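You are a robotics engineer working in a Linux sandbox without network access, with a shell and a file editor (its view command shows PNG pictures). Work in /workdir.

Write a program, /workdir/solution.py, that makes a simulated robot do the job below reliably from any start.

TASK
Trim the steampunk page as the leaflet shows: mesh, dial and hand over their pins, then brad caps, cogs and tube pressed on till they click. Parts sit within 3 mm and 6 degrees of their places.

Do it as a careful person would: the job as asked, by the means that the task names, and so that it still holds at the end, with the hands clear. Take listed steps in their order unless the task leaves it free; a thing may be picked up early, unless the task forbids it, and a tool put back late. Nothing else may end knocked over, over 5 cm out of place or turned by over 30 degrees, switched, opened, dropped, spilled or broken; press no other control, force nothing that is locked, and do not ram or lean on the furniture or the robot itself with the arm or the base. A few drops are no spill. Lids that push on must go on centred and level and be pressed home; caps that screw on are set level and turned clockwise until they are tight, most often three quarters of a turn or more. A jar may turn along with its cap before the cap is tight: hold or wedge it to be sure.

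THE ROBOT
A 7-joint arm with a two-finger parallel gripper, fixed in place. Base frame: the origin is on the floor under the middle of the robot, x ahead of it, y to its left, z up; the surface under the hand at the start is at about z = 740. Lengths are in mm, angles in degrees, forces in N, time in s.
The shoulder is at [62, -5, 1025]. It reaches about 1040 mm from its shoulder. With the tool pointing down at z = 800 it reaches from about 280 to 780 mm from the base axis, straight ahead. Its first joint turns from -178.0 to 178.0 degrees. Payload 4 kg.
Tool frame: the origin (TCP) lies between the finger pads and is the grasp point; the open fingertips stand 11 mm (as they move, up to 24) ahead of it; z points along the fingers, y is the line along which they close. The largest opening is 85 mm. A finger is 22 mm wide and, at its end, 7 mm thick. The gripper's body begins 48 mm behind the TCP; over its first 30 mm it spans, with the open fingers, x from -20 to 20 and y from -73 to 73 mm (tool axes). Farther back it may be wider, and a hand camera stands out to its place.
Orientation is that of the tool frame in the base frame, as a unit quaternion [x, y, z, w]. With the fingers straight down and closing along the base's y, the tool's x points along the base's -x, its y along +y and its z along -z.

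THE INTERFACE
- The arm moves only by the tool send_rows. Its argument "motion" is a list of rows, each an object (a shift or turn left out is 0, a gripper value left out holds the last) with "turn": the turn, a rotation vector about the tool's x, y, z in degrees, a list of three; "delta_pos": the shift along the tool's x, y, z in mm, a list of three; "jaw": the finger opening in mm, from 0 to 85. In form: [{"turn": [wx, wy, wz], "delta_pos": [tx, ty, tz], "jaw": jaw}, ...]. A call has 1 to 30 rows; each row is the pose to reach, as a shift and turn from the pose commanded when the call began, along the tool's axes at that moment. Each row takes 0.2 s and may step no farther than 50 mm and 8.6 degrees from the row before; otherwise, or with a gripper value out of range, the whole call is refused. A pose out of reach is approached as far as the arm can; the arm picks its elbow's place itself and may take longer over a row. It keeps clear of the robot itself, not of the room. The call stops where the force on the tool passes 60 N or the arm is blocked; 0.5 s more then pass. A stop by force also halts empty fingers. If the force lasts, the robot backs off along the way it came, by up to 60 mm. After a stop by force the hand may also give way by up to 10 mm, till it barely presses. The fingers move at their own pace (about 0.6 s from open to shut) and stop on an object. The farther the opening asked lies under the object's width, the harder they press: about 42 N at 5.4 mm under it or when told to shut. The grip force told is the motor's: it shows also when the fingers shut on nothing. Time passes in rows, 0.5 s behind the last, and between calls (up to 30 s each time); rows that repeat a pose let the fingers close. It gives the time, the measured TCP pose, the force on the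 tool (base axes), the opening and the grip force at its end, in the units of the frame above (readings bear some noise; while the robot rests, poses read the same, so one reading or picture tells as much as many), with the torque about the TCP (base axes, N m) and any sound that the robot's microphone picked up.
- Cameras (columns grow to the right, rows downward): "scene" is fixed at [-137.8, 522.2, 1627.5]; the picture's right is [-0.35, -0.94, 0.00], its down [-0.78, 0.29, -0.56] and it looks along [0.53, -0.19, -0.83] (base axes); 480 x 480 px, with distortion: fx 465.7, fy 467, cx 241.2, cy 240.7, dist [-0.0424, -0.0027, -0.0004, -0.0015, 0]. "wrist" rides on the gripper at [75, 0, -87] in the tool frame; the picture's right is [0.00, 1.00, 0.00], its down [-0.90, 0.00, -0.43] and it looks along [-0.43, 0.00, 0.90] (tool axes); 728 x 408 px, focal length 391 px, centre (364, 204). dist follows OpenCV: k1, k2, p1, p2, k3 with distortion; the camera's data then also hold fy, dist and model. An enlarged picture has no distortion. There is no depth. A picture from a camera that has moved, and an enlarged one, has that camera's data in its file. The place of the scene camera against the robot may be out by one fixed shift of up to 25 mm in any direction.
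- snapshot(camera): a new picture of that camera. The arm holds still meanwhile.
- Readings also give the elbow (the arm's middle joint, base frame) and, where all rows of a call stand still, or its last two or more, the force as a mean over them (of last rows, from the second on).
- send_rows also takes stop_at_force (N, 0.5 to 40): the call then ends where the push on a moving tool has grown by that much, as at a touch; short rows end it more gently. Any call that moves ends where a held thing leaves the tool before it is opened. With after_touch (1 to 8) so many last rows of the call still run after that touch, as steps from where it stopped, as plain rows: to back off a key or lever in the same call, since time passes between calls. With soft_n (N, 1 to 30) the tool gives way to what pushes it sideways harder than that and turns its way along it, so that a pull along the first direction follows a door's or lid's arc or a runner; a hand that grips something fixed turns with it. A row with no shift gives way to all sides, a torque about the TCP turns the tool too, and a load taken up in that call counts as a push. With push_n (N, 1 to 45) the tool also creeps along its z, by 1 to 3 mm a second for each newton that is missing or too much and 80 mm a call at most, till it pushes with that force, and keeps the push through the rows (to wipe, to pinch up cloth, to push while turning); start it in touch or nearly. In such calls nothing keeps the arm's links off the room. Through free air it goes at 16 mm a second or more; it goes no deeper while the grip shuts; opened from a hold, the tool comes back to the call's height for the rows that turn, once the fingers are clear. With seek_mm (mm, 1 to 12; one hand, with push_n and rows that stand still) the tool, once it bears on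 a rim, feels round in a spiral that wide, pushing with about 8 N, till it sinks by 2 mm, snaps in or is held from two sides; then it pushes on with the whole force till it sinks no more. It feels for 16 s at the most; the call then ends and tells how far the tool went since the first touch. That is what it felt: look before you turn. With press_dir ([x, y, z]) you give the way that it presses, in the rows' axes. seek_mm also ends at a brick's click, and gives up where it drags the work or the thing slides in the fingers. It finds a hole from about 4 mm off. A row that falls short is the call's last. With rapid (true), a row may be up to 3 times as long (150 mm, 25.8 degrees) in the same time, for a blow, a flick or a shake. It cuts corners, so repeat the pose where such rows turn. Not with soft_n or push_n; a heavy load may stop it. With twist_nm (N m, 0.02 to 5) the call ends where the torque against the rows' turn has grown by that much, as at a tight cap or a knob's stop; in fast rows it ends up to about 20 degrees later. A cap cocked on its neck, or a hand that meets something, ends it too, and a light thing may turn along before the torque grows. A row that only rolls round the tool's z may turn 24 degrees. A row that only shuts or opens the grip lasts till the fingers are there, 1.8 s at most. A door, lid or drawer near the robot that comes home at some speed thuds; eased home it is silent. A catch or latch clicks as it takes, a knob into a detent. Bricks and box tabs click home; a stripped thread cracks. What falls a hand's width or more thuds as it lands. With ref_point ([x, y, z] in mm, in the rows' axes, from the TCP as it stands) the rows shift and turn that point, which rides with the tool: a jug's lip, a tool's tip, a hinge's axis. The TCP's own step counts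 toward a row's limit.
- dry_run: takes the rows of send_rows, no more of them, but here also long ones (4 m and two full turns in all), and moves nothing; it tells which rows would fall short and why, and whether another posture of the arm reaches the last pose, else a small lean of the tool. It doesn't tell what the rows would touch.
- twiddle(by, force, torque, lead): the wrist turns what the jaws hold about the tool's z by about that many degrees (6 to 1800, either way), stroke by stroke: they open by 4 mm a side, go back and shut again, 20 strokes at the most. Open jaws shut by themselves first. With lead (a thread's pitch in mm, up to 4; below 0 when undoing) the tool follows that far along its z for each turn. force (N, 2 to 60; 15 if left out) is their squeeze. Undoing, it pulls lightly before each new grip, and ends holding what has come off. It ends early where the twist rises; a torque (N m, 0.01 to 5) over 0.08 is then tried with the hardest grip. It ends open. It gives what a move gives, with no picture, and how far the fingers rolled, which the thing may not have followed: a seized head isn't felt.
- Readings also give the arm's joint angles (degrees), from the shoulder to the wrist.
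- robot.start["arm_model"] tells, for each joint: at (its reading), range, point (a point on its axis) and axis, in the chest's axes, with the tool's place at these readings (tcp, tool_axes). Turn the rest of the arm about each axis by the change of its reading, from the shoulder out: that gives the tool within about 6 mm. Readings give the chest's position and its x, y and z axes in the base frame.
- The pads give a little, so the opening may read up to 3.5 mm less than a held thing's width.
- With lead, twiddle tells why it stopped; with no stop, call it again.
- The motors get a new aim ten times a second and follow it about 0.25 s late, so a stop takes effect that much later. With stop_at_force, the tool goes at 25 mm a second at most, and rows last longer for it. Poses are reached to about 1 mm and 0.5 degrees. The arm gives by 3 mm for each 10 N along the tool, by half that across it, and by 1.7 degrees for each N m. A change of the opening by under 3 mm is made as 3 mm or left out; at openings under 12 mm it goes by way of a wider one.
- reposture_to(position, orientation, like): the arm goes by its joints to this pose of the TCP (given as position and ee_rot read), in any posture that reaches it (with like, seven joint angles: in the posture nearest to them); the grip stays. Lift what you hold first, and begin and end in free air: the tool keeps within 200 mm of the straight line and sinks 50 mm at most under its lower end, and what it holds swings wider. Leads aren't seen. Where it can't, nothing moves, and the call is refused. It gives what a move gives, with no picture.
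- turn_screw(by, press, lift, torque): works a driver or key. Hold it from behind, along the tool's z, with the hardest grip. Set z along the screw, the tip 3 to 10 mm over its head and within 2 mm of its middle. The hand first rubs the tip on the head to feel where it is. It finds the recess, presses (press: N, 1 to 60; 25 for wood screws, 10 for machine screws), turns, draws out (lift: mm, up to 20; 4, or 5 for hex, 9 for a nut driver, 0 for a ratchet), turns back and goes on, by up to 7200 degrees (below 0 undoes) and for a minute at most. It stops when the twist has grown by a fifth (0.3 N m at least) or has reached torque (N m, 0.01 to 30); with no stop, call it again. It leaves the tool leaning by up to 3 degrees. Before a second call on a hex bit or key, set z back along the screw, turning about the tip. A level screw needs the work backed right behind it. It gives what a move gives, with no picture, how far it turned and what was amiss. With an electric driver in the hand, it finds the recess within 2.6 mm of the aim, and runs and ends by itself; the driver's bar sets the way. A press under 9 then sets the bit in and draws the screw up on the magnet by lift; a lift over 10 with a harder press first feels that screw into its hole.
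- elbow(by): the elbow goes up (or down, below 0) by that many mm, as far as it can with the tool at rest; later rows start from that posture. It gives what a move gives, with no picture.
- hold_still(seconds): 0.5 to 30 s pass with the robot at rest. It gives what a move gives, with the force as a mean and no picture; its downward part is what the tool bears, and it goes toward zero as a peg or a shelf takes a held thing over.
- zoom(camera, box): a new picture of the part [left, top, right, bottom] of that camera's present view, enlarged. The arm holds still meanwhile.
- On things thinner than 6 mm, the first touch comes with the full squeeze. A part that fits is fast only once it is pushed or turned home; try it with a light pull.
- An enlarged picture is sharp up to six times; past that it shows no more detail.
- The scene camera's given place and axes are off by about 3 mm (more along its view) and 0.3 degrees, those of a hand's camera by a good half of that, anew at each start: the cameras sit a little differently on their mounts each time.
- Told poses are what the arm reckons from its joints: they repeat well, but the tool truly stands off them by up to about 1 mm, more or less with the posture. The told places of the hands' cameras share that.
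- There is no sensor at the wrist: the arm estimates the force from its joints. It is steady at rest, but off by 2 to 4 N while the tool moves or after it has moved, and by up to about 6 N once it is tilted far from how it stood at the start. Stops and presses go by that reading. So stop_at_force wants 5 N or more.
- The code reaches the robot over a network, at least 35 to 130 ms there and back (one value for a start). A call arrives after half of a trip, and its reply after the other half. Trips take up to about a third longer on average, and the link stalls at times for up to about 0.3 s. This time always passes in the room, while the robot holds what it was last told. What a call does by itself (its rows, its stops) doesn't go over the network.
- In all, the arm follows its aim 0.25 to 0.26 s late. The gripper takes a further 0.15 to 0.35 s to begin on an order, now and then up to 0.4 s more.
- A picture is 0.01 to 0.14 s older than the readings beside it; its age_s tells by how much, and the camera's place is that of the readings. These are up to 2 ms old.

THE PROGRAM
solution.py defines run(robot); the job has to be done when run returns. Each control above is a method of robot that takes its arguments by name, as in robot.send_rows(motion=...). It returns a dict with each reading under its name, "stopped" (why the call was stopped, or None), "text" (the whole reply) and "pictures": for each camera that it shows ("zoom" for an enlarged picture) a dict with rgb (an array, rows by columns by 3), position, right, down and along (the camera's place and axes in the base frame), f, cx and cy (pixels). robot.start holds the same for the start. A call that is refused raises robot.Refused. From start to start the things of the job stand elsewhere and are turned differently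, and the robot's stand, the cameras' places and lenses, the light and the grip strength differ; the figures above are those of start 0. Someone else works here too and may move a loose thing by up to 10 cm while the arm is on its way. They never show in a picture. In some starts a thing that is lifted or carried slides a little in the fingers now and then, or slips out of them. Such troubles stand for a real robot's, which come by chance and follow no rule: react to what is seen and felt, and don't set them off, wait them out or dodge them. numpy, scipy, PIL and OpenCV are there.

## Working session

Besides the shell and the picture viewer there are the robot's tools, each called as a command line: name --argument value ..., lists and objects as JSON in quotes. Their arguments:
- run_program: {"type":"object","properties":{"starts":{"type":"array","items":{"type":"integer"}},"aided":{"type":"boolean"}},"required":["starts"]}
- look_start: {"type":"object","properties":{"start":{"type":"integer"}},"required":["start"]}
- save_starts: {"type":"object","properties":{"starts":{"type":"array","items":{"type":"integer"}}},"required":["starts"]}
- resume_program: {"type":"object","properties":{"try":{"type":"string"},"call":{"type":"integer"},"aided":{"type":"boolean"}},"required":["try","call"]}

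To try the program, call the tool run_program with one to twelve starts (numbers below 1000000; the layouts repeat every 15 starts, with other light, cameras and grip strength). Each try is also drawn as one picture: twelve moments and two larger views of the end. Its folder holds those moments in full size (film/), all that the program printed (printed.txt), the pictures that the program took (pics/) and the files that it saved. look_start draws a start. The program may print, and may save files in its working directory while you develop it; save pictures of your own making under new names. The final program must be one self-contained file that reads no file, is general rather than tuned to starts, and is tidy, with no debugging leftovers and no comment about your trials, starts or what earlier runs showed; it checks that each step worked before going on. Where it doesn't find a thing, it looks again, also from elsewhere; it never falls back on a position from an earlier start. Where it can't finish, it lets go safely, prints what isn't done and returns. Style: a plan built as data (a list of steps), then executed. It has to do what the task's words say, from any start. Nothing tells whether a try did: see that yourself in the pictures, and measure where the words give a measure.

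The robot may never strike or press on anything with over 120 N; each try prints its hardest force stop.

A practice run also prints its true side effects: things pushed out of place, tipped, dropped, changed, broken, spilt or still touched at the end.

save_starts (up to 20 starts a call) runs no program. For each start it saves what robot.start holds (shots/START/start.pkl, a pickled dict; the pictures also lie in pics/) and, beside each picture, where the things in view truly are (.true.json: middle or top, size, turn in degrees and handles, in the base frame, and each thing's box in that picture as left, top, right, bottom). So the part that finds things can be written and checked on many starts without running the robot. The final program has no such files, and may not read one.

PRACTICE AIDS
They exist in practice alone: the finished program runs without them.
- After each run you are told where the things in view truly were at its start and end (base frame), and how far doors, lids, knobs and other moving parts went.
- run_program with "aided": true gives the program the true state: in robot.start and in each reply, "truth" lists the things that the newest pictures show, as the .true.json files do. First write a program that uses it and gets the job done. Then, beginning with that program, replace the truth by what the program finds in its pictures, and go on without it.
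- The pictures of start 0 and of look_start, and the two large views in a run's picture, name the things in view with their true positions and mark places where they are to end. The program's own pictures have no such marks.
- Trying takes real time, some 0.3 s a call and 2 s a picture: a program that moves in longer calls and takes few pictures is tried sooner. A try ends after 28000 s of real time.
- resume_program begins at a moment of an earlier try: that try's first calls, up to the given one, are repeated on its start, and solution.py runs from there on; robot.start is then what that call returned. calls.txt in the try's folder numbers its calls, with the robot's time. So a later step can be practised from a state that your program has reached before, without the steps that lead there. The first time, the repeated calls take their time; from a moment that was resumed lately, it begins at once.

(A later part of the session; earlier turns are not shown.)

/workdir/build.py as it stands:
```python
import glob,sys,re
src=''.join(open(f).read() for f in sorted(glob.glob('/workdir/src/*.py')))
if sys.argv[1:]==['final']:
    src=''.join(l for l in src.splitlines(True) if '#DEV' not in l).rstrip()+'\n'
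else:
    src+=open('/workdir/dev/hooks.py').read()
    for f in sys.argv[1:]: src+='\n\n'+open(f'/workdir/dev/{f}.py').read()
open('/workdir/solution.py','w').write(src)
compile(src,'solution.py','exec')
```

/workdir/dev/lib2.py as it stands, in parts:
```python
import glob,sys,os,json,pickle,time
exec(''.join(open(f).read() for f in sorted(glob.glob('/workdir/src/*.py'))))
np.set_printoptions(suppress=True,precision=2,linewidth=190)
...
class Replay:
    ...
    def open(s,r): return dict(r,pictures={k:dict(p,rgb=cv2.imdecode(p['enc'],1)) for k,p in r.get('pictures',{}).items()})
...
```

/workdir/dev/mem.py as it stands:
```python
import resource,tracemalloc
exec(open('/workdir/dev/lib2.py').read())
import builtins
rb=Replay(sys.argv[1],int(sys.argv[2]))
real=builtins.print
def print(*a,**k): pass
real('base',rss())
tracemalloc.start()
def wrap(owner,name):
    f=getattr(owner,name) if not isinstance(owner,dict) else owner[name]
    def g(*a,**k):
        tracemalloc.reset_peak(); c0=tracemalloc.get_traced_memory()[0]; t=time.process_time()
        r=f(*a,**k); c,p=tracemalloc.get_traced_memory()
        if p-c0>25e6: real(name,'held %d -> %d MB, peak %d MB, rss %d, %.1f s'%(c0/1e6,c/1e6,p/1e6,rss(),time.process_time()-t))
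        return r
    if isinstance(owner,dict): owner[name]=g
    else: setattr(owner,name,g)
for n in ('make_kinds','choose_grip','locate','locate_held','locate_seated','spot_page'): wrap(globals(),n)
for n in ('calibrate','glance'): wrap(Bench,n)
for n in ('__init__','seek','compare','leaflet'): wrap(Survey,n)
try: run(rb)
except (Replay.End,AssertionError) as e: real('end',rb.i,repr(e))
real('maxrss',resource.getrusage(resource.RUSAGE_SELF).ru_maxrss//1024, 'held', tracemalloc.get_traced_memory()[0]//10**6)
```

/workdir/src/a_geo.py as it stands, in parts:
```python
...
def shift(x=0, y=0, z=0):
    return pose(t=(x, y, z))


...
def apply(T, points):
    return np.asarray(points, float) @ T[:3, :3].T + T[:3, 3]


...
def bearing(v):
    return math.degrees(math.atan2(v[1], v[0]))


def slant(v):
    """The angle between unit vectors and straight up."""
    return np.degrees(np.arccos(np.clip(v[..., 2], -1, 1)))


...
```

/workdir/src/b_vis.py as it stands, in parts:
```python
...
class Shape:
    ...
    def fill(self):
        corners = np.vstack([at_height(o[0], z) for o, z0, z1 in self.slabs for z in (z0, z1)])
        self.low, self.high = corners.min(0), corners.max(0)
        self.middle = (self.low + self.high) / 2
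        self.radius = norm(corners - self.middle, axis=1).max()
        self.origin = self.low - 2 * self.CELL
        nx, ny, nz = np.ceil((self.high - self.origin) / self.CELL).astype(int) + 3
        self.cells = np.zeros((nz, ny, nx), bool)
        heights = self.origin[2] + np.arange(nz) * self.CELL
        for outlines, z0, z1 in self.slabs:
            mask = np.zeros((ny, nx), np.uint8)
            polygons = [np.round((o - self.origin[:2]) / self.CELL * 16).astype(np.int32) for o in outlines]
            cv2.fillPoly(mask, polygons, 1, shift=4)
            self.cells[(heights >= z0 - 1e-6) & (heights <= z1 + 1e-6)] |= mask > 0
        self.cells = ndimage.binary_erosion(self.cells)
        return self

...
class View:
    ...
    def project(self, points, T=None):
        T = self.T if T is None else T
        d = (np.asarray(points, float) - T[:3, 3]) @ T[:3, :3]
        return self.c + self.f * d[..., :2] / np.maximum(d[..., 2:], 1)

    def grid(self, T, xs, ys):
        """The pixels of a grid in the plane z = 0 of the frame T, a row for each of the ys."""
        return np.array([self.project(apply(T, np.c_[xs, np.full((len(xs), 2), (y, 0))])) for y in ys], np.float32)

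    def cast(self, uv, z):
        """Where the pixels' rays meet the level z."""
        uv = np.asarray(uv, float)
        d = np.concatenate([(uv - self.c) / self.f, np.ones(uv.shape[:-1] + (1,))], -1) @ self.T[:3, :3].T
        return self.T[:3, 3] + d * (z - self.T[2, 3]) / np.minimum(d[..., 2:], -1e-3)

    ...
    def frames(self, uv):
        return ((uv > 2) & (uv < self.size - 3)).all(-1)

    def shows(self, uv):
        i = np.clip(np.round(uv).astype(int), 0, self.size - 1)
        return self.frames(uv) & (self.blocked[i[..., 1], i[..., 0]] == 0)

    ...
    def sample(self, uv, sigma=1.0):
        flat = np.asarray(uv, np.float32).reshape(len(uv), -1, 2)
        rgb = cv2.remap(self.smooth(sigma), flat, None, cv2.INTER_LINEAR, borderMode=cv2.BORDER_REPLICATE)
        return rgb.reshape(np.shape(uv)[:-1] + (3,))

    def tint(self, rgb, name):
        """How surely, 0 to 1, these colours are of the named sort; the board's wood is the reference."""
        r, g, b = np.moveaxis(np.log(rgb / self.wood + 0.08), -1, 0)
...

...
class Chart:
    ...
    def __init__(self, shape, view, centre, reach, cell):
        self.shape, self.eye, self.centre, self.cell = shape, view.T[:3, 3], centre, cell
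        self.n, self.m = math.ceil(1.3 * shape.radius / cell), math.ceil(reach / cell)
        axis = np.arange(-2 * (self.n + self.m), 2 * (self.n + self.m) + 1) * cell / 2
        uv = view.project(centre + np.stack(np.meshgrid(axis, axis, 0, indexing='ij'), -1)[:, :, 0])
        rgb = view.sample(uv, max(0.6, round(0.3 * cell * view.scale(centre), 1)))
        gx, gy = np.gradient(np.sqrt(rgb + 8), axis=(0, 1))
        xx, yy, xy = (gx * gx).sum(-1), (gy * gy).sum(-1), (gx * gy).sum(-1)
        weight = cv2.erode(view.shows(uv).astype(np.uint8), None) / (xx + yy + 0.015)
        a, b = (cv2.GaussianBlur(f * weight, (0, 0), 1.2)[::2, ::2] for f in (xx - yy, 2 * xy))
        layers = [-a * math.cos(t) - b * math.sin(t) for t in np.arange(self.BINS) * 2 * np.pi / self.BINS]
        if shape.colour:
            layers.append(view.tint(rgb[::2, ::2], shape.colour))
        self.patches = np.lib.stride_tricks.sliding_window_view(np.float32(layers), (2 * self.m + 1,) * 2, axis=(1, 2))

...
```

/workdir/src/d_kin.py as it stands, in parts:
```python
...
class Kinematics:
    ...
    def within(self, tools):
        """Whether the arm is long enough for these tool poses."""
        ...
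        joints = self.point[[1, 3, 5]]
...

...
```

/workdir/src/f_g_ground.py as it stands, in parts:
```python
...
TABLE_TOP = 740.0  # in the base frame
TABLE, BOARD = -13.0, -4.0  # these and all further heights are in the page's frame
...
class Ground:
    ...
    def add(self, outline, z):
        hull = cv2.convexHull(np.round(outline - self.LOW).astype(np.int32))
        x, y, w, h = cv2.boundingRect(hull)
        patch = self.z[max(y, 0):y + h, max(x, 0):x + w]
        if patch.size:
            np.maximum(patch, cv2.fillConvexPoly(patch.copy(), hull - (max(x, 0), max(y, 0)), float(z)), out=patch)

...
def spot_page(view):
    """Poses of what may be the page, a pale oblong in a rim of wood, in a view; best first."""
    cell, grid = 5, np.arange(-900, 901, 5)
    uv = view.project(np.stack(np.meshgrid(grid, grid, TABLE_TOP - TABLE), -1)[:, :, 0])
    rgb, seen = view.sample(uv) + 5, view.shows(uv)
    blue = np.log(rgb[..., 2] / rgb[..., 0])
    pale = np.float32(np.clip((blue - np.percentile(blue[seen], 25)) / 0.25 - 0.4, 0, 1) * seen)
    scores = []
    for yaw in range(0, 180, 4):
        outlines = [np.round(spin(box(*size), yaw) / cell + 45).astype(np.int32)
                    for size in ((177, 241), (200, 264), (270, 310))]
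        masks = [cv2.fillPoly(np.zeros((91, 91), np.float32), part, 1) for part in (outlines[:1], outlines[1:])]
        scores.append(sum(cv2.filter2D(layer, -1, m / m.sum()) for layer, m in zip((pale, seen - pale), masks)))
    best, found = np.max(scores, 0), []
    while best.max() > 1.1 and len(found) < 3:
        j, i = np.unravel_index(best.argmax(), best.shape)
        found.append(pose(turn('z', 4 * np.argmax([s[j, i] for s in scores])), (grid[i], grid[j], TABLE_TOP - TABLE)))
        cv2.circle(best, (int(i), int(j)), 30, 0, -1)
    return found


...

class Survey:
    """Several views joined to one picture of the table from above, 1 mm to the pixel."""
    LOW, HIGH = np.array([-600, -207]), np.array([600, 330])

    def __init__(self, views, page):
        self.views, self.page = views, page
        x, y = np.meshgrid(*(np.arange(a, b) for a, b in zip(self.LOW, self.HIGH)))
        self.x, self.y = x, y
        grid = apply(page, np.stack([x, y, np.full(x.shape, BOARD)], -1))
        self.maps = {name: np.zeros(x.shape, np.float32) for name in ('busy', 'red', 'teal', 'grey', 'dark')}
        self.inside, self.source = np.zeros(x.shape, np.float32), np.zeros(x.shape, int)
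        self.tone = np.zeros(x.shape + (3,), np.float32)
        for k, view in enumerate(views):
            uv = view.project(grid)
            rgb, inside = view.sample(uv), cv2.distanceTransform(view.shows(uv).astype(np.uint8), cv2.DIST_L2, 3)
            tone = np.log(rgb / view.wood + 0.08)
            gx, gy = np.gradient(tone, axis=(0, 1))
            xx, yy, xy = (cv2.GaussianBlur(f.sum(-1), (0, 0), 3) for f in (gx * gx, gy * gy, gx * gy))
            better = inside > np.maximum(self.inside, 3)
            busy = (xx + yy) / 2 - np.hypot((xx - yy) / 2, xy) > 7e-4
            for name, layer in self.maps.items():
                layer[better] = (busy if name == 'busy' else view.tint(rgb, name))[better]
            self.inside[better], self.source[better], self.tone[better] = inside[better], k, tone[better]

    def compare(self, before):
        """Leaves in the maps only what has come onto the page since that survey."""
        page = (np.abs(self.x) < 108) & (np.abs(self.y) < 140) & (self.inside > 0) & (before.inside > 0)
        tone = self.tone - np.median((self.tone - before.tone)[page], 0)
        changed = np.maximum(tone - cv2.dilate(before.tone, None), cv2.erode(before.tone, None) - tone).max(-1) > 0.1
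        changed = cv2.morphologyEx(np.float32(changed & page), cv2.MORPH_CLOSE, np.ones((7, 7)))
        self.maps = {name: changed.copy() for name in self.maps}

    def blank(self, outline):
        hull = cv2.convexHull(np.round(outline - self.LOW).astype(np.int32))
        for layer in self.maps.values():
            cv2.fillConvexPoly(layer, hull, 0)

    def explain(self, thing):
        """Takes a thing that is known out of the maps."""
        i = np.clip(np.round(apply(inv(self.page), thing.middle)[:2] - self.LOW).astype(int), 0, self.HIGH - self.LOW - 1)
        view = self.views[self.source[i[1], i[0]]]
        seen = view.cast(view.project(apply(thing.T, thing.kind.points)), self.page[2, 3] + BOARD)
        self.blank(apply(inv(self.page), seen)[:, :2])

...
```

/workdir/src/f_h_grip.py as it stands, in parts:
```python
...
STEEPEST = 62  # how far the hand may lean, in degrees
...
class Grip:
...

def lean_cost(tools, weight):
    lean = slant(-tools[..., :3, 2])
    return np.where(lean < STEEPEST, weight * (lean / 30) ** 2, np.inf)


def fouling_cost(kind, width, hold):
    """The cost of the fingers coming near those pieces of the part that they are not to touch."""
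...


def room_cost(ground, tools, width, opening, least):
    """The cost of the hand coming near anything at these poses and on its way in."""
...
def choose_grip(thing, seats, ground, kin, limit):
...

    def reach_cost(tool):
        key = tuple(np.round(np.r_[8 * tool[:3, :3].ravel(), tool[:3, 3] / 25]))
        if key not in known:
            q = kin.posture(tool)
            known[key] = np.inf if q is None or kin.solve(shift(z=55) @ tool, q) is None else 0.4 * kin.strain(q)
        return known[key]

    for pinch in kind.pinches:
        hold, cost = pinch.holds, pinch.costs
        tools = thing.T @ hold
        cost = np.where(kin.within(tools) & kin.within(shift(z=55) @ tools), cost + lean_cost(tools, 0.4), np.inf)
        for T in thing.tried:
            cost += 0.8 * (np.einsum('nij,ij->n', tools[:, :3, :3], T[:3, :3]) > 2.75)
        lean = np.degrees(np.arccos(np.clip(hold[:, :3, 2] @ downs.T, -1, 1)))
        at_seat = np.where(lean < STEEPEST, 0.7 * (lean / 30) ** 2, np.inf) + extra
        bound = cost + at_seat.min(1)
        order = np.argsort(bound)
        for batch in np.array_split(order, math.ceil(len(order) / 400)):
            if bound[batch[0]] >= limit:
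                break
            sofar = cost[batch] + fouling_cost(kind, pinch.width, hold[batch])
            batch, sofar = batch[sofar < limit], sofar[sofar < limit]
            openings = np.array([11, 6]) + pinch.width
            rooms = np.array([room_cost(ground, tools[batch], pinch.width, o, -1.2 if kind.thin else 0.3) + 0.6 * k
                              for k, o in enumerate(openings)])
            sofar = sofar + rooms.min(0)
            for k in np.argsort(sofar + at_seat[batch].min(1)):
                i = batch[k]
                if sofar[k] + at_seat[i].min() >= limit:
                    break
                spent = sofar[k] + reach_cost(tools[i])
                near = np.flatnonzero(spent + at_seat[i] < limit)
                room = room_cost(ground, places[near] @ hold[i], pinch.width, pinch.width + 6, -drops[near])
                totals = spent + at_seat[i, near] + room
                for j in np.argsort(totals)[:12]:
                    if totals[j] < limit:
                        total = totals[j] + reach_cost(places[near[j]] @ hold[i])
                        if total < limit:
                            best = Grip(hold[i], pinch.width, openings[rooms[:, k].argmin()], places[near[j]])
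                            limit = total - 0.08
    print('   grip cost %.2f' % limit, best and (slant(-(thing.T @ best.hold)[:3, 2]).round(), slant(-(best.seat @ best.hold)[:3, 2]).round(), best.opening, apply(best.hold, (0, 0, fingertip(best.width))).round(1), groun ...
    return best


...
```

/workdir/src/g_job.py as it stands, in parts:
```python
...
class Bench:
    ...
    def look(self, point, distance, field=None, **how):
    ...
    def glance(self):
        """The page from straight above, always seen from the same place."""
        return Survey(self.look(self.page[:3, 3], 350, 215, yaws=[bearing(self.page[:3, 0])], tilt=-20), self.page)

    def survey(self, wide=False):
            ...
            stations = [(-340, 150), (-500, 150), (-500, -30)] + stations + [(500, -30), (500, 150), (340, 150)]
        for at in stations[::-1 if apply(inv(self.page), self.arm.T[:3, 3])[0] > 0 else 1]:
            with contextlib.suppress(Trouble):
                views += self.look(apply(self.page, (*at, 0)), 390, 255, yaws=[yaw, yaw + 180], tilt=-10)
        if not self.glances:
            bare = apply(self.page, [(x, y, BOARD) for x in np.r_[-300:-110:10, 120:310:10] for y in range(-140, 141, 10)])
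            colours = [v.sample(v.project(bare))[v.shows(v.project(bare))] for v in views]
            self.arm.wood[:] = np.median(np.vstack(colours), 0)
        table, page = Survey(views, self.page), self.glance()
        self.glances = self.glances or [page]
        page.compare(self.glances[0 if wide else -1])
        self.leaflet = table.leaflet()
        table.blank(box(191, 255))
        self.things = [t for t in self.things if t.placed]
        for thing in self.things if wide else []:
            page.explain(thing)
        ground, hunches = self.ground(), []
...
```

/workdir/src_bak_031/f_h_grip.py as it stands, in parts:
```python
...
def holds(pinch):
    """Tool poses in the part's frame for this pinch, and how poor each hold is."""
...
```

```bash
cd /workdir && python - <<'E'
def sub(p,old,new):
    p='/workdir/src/'+p
    s=open(p).read(); assert s.count(old)==1,(p,old,s.count(old)); open(p,'w').write(s.replace(old,new))
sub('b_vis.py','''        uv = view.project(centre + np.stack(np.meshgrid(axis, axis, 0, indexing='ij'), -1)[:, :, 0])
''','''        uv = view.grid(shift(*centre), axis, axis).swapaxes(0, 1)
''')
sub('f_g_ground.py','''    uv = view.project(np.stack(np.meshgrid(grid, grid, TABLE_TOP - TABLE), -1)[:, :, 0])
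''','''    uv = view.grid(shift(z=TABLE_TOP - TABLE), grid, grid)
''')
sub('f_g_ground.py','best, found = np.max(scores, 0), []','best, found = functools.reduce(np.maximum, scores), []')
s=open('/workdir/src/f_g_ground.py').read()
a=s.index('class Survey:'); b=s.index('    def compare(self, before):')
s=s[:a]+'''class Survey:
    """Several views joined to one picture of the table from above, 1 mm to the pixel, between two corners."""

    def __init__(self, views, page, low, high):
        self.views, self.page, self.low, self.size = views, page, np.array(low), np.subtract(high, low)
        self.x, self.y = np.arange(low[0], high[0]), np.arange(low[1], high[1])[:, None]
        blank = np.zeros(self.size[::-1], np.float32)
        self.maps = {name: blank.copy() for name in ('busy', 'red', 'teal', 'grey', 'dark')}
        self.inside, self.source, self.tone = blank.copy(), blank.astype(np.uint8), np.dstack([blank] * 3)
        for k, view in enumerate(views):
            corners = view.cast(view.size * [(0, 0), (1, 0), (0, 1), (1, 1)], page[2, 3] + BOARD)
            corners = apply(inv(page), corners)[:, :2] - low
            first, last = (np.clip(c, 0, self.size).astype(int) for c in (corners.min(0) - 15, corners.max(0) + 15))
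            if (last - first > 15).all():
                self.enter(k, slice(first[1], last[1]), slice(first[0], last[0]))

    def enter(self, k, rows, columns):
        """Draws a view into that part of the maps, where it shows it better than the views before."""
        view = self.views[k]
        uv = view.grid(self.page @ shift(z=BOARD), self.x[columns], self.y[rows, 0])
        rgb, inside = view.sample(uv), cv2.distanceTransform(view.shows(uv).astype(np.uint8), cv2.DIST_L2, 3)
        tone = np.log(rgb / np.float32(view.wood) + 0.08)
        gx, gy = np.gradient(tone, axis=(0, 1))
        xx, yy, xy = (cv2.GaussianBlur(f.sum(-1), (0, 0), 3) for f in (gx * gx, gy * gy, gx * gy))
        better = inside > np.maximum(self.inside[rows, columns], 3)
        busy = (xx + yy) / 2 - np.hypot((xx - yy) / 2, xy) > 7e-4
        for name, layer in self.maps.items():
            layer[rows, columns][better] = busy[better] if name == 'busy' else view.tint(rgb[better], name)
        for layer, values in ((self.inside, inside[better]), (self.source, k), (self.tone, tone[better])):
            layer[rows, columns][better] = values

'''+s[b:]
a=s.index('class Survey:')
s=s[:a]+s[a:].replace('self.HIGH - self.LOW - 1','self.size - 1').replace('self.LOW','self.low')
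open('/workdir/src/f_g_ground.py','w').write(s)
sub('g_job.py','''        return Survey(self.look(self.page[:3, 3], 350, 215, yaws=[bearing(self.page[:3, 0])], tilt=-20), self.page)
''','''        views = self.look(self.page[:3, 3], 350, 215, yaws=[bearing(self.page[:3, 0])], tilt=-20)
        return Survey(views, self.page, (-190, -210), (190, 210))
''')
sub('g_job.py','Survey(views, self.page), self.glance()','Survey(views, self.page, (-600, -207), (600, 330)), self.glance()')
sub('f_h_grip.py','''    for pinch in kind.pinches:
        hold, cost = pinch.holds, pinch.costs
        tools = thing.T @ hold
        cost = np.where(kin.within(tools) & kin.within(shift(z=55) @ tools), cost + lean_cost(tools, 0.4), np.inf)
        for T in thing.tried:
            cost += 0.8 * (np.einsum('nij,ij->n', tools[:, :3, :3], T[:3, :3]) > 2.75)
        lean = np.degrees(np.arccos(np.clip(hold[:, :3, 2] @ downs.T, -1, 1)))
        at_seat = np.where(lean < STEEPEST, 0.7 * (lean / 30) ** 2, np.inf) + extra
        bound = cost + at_seat.min(1)
        order = np.argsort(bound)
        for batch in np.array_split(order, math.ceil(len(order) / 400)):
            if bound[batch[0]] >= limit:
                break
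            sofar = cost[batch] + fouling_cost(kind, pinch.width, hold[batch])
            batch, sofar = batch[sofar < limit], sofar[sofar < limit]
            openings = np.array([11, 6]) + pinch.width
            rooms = np.array([room_cost(ground, tools[batch], pinch.width, o, -1.2 if kind.thin else 0.3) + 0.6 * k
                              for k, o in enumerate(openings)])
            sofar = sofar + rooms.min(0)
            for k in np.argsort(sofar + at_seat[batch].min(1)):
                i = batch[k]
                if sofar[k] + at_seat[i].min() >= limit:
                    break
                spent = sofar[k] + reach_cost(tools[i])
''','''    def taking_cost(hold):
        tools = thing.T @ hold
        again = sum(np.einsum('nij,ij->n', tools[:, :3, :3], T[:3, :3]) > 2.75 for T in thing.tried)
        reached = kin.within(tools) & kin.within(shift(z=55) @ tools)
        return np.where(reached, lean_cost(-tools[:, 2, 2], 0.4) + 0.8 * again, np.inf)

    def seating_costs(hold):
        return lean_cost(hold[:, :3, 2] @ downs.T, 0.7) + extra

    for pinch in kind.pinches:
        cost = np.array([pinch.costs + taking_cost(F @ pinch.holds) for F in pinch.frames])
        bound = cost + np.array([seating_costs(F @ pinch.holds).min(1) for F in pinch.frames])
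        for batch in np.array_split(np.argsort(bound, axis=None), math.ceil(bound.size / 400)):
            if bound.flat[batch[0]] >= limit:
                break
            hold = pinch.frames[batch // len(pinch.holds)] @ pinch.holds[batch % len(pinch.holds)]
            sofar = cost.flat[batch] + fouling_cost(kind, pinch.width, hold)
            hold, sofar = hold[sofar < limit], sofar[sofar < limit]
            tools, at_seat, openings = thing.T @ hold, seating_costs(hold), np.array([11, 6]) + pinch.width
            rooms = np.array([room_cost(ground, tools, pinch.width, o, -1.2 if kind.thin else 0.3) + 0.6 * k
                              for k, o in enumerate(openings)])
            sofar = sofar + rooms.min(0)
            for i in np.argsort(sofar + at_seat.min(1)):
                if sofar[i] + at_seat[i].min() >= limit:
                    break
                spent = sofar[i] + reach_cost(tools[i])
''')
sub('f_h_grip.py','openings[rooms[:, k].argmin()]','openings[rooms[:, i].argmin()]')
sub('f_h_grip.py','''def lean_cost(tools, weight):
    lean = slant(-tools[..., :3, 2])
''','''def lean_cost(cosines, weight):
    lean = np.degrees(np.arccos(np.clip(cosines, -1, 1)))
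''')
E
grep -n "lean_cost\|LOW\|HIGH" src/*.py | cut -c1-150
cat >> dev/lib2.py <<'E'
class Checked(Replay):
    """Replay that reports where the calls differ from the tape's."""
    def __getattr__(s,name):
        inner=Replay.__getattr__(s,name)
        def call(**kw):
            if s.i<len(s.log) and s.log[s.i][0]==name=='send_rows':
                a,b=kw['motion'][-1],s.log[s.i][1]['motion'][-1]
                d=max(np.abs(np.subtract(a['delta_pos'],b['delta_pos'])).max(),np.abs(np.subtract(a['turn'],b['turn'])).max())
                if d>0.3: sys.stdout.write('  differs at %d by %.1f\n'%(s.i,d))
            return inner(**kw)
        return call
E
sed -i 's/rb=Replay/rb=Checked/' dev/mem.py; OMP_NUM_THREADS=1 python dev/mem.py 039_start102 225 | head -50
```

```text
src/f_g_ground.py:18:    LOW = np.array([-750, -500])
src/f_g_ground.py:39:        hull = cv2.convexHull(np.round(outline - self.LOW).astype(np.int32))
src/f_g_ground.py:53:        i, j = (np.clip(v - low + 0.5, 0, n - 1).astype(int) for v, low, n in zip((x, y), self.LOW, self.z.shape[::-1]))
src/f_h_grip.py:14:def lean_cost(cosines, weight):
src/f_h_grip.py:57:        return np.where(reached, lean_cost(-tools[:, 2, 2], 0.4) + 0.8 * again, np.inf)
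src/f_h_grip.py:60:        return lean_cost(hold[:, :3, 2] @ downs.T, 0.7) + extra
base 158
spot_page held 17 -> 19 MB, peak 48 MB, rss 189, 0.4 s
spot_page held 21 -> 24 MB, peak 53 MB, rss 193, 0.4 s
calibrate held 31 -> 40 MB, peak 94 MB, rss 228, 2.1 s
__init__ held 45 -> 68 MB, peak 91 MB, rss 257, 0.4 s
locate held 63 -> 72 MB, peak 93 MB, rss 277, 10.5 s
choose_grip held 57 -> 79 MB, peak 84 MB, rss 277, 0.2 s
choose_grip held 65 -> 87 MB, peak 106 MB, rss 292, 1.0 s
choose_grip held 66 -> 88 MB, peak 97 MB, rss 275, 0.3 s
choose_grip held 67 -> 88 MB, peak 105 MB, rss 289, 0.5 s
choose_grip held 67 -> 88 MB, peak 105 MB, rss 289, 0.2 s
choose_grip held 67 -> 89 MB, peak 105 MB, rss 282, 0.2 s
end 225 End()
maxrss 295 held 24
```

```bash
cd /workdir && cat dev/x5.py | head -30; for t in 037_start52:x5 036_start43:x3; do sed "s#^try: run(rb)#exec(open('/workdir/dev/${t#*:}.py').read())\ntry: run(rb)#; s/p-c0>25e6/p-c0>60e6/; s/('calibrate','glance')/('calibrate','glance')/" dev/mem.py > /tmp/mem2.py; sed -i "s#^for n in ('__init__'#for n in ('shove','spare_seats'): wrap(Fitter,n)\n&#" /tmp/mem2.py; OMP_NUM_THREADS=1 timeout 280 python /tmp/mem2.py ${t%:*} 100000 2>&1 | tail -12 & done; wait
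```

```text
_put_on, _follow, _n = Fitter.put_on, Arm.follow, [0]
def put_on(self, place, grip):
    rng = np.random.default_rng(int(abs(self.page[0, 3] * 1000)) + len(_log))
    if _n[0] < 6:
        _n[0] += 1; self.arm.drop = rng.uniform(0.12, 0.3) if _n[0] == 1 else rng.uniform(0.1, 0.7); self.arm.pg = self.page
    return _put_on(self, place, grip)
def follow(self, path, jaw=None, **o):
    if getattr(self, 'drop', None) and norm(path[-1][:2, 3] - self.aim[:2, 3]) > 5:
        fine = [T for A, B in zip([self.aim] + path, path) for T in between(A, B, 12)]
        k = int(self.drop * (len(fine) - 1)); self.drop = None; w = self.width
        _follow(self, fine[:k + 1])
        print('DROP', k, 'of', len(fine), apply(inv(self.pg), self.T[:3, 3]).round())
        rows = [dict(delta_pos=x[:3].tolist(), turn=x[3:].tolist(), jaw=w + 5) for x in (offset(self.aim, T) for T in fine[k:k + 1] * 4)]
        r = self.note(self.robot.send_rows(motion=rows))
        t = [t for t in self.robot.last_truth if 'patch' in t['name']][0]
        print('LANDED', apply(inv(self.pg), t['centre']).round(), round(t['yaw'] - bearing(self.pg[:3, 0])) % 180, t['tilt'])
        return 'dropped'
    return _follow(self, path, jaw, **o)
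Fitter.put_on, Arm.follow = put_on, follow
def _run(robot):
    f = Fitter(robot); f.find_page()
    try:
        while MESH not in f.fitted:
            n = _n[0]
            try: f.insist('attach', MESH)
            except Trouble:
                if n == _n[0]: raise
        print('FITTED')
    except Trouble as e: print('Stopped', e)
base 194
calibrate held 31 -> 40 MB, peak 94 MB, rss 265, 2.1 s
Traceback (most recent call last):
  File "/tmp/mem2.py", line 24, in <module>
    try: run(rb)
         ~~~^^^^
  File "<string>", line 1796, in run
  File "<string>", line 1770, in insist
  File "<string>", line 1722, in attach
  File "<string>", line 3, in put_on
NameError: name '_log' is not defined
base 150
calibrate held 31 -> 40 MB, peak 94 MB, rss 227, 1.9 s
Traceback (most recent call last):
  File "/tmp/mem2.py", line 24, in <module>
    try: run(rb)
         ~~~^^^^
  File "<string>", line 1796, in run
  File "<string>", line 1770, in insist
  File "<string>", line 1722, in attach
  File "<string>", line 3, in put_on
NameError: name '_log' is not defined
```

run_program --starts '[57,50,46,54]' --aided true

```text
start 57: the program ran to its end; ended at 1301 s after 758 calls; force stops 0; side effects: none; picture: runs/048_start57/film.png
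truly, at the start (base frame, mm): stiffened mesh patch middle [272.0, 541.0, 758.0], turned -45.0 degrees; pocket watch dial middle [644.0, 283.0, 753.0], turned 113.0 degrees; red watch hand middle [435.0, 508.0, 749.0], turned 24.0 degrees; silver brad cap middle [384.0, 237.0, 755.0], turned -25.0 degrees; silver brad cap middle [344.0, 201.0, 755.0], turned 133.0 degrees; silver brad cap middle [446.0, 100.0, 755.0], turned -31.0 degrees; large page cog middle [111.0, 378.0, 752.0], turned -46.0 degrees; middle page cog middle [146.0, 563.0, 756.0], turned 122.0 degrees; small page cog middle [91.0, 459.0, 756.0], turned 34.0 degrees; teal glitter tube middle [179.0, 676.0, 752.0], turned -27.0 degrees
truly, at the end (base frame, mm): stiffened mesh patch middle [332.0, 438.0, 754.0], turned -45.0 degrees; pocket watch dial middle [421.0, 399.0, 757.0], turned -45.0 degrees; red watch hand middle [424.0, 392.0, 765.0], turned -13.0 degrees; silver brad cap middle [358.0, 464.0, 761.0], turned -120.0 degrees; silver brad cap middle [416.0, 394.0, 775.0], turned -21.0 degrees; silver brad cap middle [307.0, 413.0, 761.0], turned 71.0 degrees; large page cog middle [329.0, 293.0, 762.0], turned -165.0 degrees; middle page cog middle [329.0, 341.0, 762.0], turned -45.0 degrees; small page cog middle [363.0, 335.0, 762.0], turned -6.0 degrees; teal glitter tube middle [249.0, 349.0, 764.0], turned -45.0 degrees; mesh-printed board page middle [344.0, 378.0, 763.0], turned -45.0 degrees; page project board middle [343.0, 378.0, 748.0], turned -45.0 degrees; page leaflet middle [641.0, 545.0, 873.0], turned -44.0 degrees

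start 50: the program ran to its end; ended at 1768 s after 979 calls; force stops 0; side effects: none; picture: runs/048_start50/film.png
truly, at the start (base frame, mm): stiffened mesh patch middle [308.0, 647.0, 758.0], turned -45.0 degrees; pocket watch dial middle [607.0, 392.0, 753.0], turned 102.0 degrees; red watch hand middle [612.0, 468.0, 745.0], turned -40.0 degrees; silver brad cap middle [530.0, 210.0, 755.0], turned 95.0 degrees; silver brad cap middle [491.0, 195.0, 755.0], turned 126.0 degrees; silver brad cap middle [433.0, 311.0, 755.0], turned -141.0 degrees; large page cog middle [176.0, 665.0, 756.0], turned -110.0 degrees; middle page cog middle [133.0, 510.0, 753.0], turned 15.0 degrees; small page cog middle [57.0, 613.0, 752.0], turned -172.0 degrees; teal glitter tube middle [282.0, 812.0, 747.0], turned 148.0 degrees; mesh-printed board page middle [378.0, 484.0, 763.0], turned -45.0 degrees; page project board middle [378.0, 484.0, 748.0], turned -45.0 degrees
truly, at the end (base frame, mm): stiffened mesh patch middle [368.0, 545.0, 754.0], turned -45.0 degrees; pocket watch dial middle [456.0, 505.0, 757.0], turned -46.0 degrees; red watch hand middle [460.0, 498.0, 765.0], turned -16.0 degrees; silver brad cap middle [393.0, 570.0, 761.0], turned -63.0 degrees; silver brad cap middle [451.0, 500.0, 775.0], turned -20.0 degrees; silver brad cap middle [343.0, 519.0, 761.0], turned -166.0 degrees; large page cog middle [365.0, 400.0, 762.0], turned 75.0 degrees; middle page cog middle [365.0, 447.0, 762.0], turned -45.0 degrees; small page cog middle [399.0, 441.0, 762.0], turned 115.0 degrees; teal glitter tube middle [284.0, 455.0, 764.0], turned -45.0 degrees; mesh-printed board page middle [379.0, 485.0, 763.0], turned -45.0 degrees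; page project board middle [378.0, 484.0, 748.0], turned -45.0 degrees; page leaflet middle [639.0, 683.0, 873.0], turned -28.0 degrees

start 46: the program ran to its end; ended at 1314 s after 747 calls; force stops 0; side effects: none; picture: runs/048_start46/film.png
truly, at the start (base frame, mm): stiffened mesh patch middle [272.0, 682.0, 758.0], turned -45.0 degrees; pocket watch dial middle [548.0, 509.0, 753.0], turned 146.0 degrees; red watch hand middle [598.0, 428.0, 753.0], turned 91.0 degrees; silver brad cap middle [168.0, 516.0, 755.0], turned 55.0 degrees; silver brad cap middle [447.0, 287.0, 755.0], turned -113.0 degrees; silver brad cap middle [482.0, 225.0, 755.0], turned -132.0 degrees; large page cog middle [377.0, 320.0, 756.0], turned -92.0 degrees; middle page cog middle [132.0, 581.0, 756.0], turned 102.0 degrees; small page cog middle [251.0, 393.0, 752.0], turned -142.0 degrees; teal glitter tube middle [209.0, 741.0, 756.0], turned -137.0 degrees; mesh-printed board page middle [343.0, 520.0, 763.0], turned -45.0 degrees; page project board middle [343.0, 520.0, 748.0], turned -45.0 degrees
truly, at the end (base frame, mm): stiffened mesh patch middle [332.0, 580.0, 754.0], turned -45.0 degrees; pocket watch dial middle [421.0, 541.0, 757.0], turned -44.0 degrees; red watch hand middle [424.0, 533.0, 765.0], turned -15.0 degrees; silver brad cap middle [415.0, 536.0, 775.0], turned -112.0 degrees; silver brad cap middle [307.0, 555.0, 761.0], turned -91.0 degrees; silver brad cap middle [358.0, 606.0, 761.0], turned 113.0 degrees; large page cog middle [329.0, 435.0, 762.0], turned -105.0 degrees; middle page cog middle [329.0, 483.0, 762.0], turned -45.0 degrees; small page cog middle [363.0, 477.0, 762.0], turned 74.0 degrees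; teal glitter tube middle [248.0, 490.0, 764.0], turned 135.0 degrees; mesh-printed board page middle [343.0, 520.0, 763.0], turned -45.0 degrees; page project board middle [343.0, 520.0, 748.0], turned -45.0 degrees; page leaflet middle [547.0, 795.0, 873.0], turned -46.0 degrees

start 54: the program ran to its end; ended at 1467 s after 852 calls; force stops 0; side effects: none; picture: runs/048_start54/film.png
truly, at the start (base frame, mm): stiffened mesh patch middle [237.0, 647.0, 758.0], turned -45.0 degrees; pocket watch dial middle [526.0, 441.0, 753.0], turned 152.0 degrees; red watch hand middle [489.0, 376.0, 753.0], turned -43.0 degrees; silver brad cap middle [187.0, 373.0, 746.0], turned 23.0 degrees; silver brad cap middle [480.0, 299.0, 755.0], turned 127.0 degrees; silver brad cap middle [433.0, 319.0, 755.0], turned 180.0 degrees; large page cog middle [37.0, 576.0, 756.0], turned -136.0 degrees; middle page cog middle [11.0, 653.0, 747.0], turned 143.0 degrees; small page cog middle [114.0, 465.0, 754.0], turned 72.0 degrees; teal glitter tube middle [235.0, 829.0, 747.0], turned 177.0 degrees; mesh-printed board page middle [308.0, 484.0, 763.0], turned -45.0 degrees; page project board middle [308.0, 484.0, 748.0], turned -45.0 degrees
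truly, at the end (base frame, mm): stiffened mesh patch middle [297.0, 545.0, 754.0], turned -45.0 degrees; pocket watch dial middle [385.0, 506.0, 757.0], turned -46.0 degrees; red watch hand middle [388.0, 498.0, 765.0], turned -17.0 degrees; silver brad cap middle [380.0, 500.0, 775.0], turned -58.0 degrees; silver brad cap middle [272.0, 519.0, 761.0], turned -144.0 degrees; silver brad cap middle [323.0, 570.0, 761.0], turned 136.0 degrees; large page cog middle [294.0, 400.0, 762.0], turned -165.0 degrees; middle page cog middle [294.0, 447.0, 762.0], turned -45.0 degrees; small page cog middle [328.0, 441.0, 762.0], turned 37.0 degrees; teal glitter tube middle [213.0, 455.0, 764.0], turned 135.0 degrees; mesh-printed board page middle [308.0, 485.0, 763.0], turned -45.0 degrees; page project board middle [308.0, 484.0, 748.0], turned -45.0 degrees; page leaflet middle [433.0, 798.0, 873.0], turned -46.0 degrees
```

```bash
cd /workdir && kill $(cat /tmp/mon.pid); nohup python dev/mon.py >/dev/null 2>&1 & echo $! > /tmp/mon.pid; cd /workdir; python build.py final && awk 'length>130' solution.py | wc -l && cp solution.py final_v3.py && md5sum solution.py
```

```text
0
e5a5acc76ca133e7de49d322bf524632  solution.py
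```

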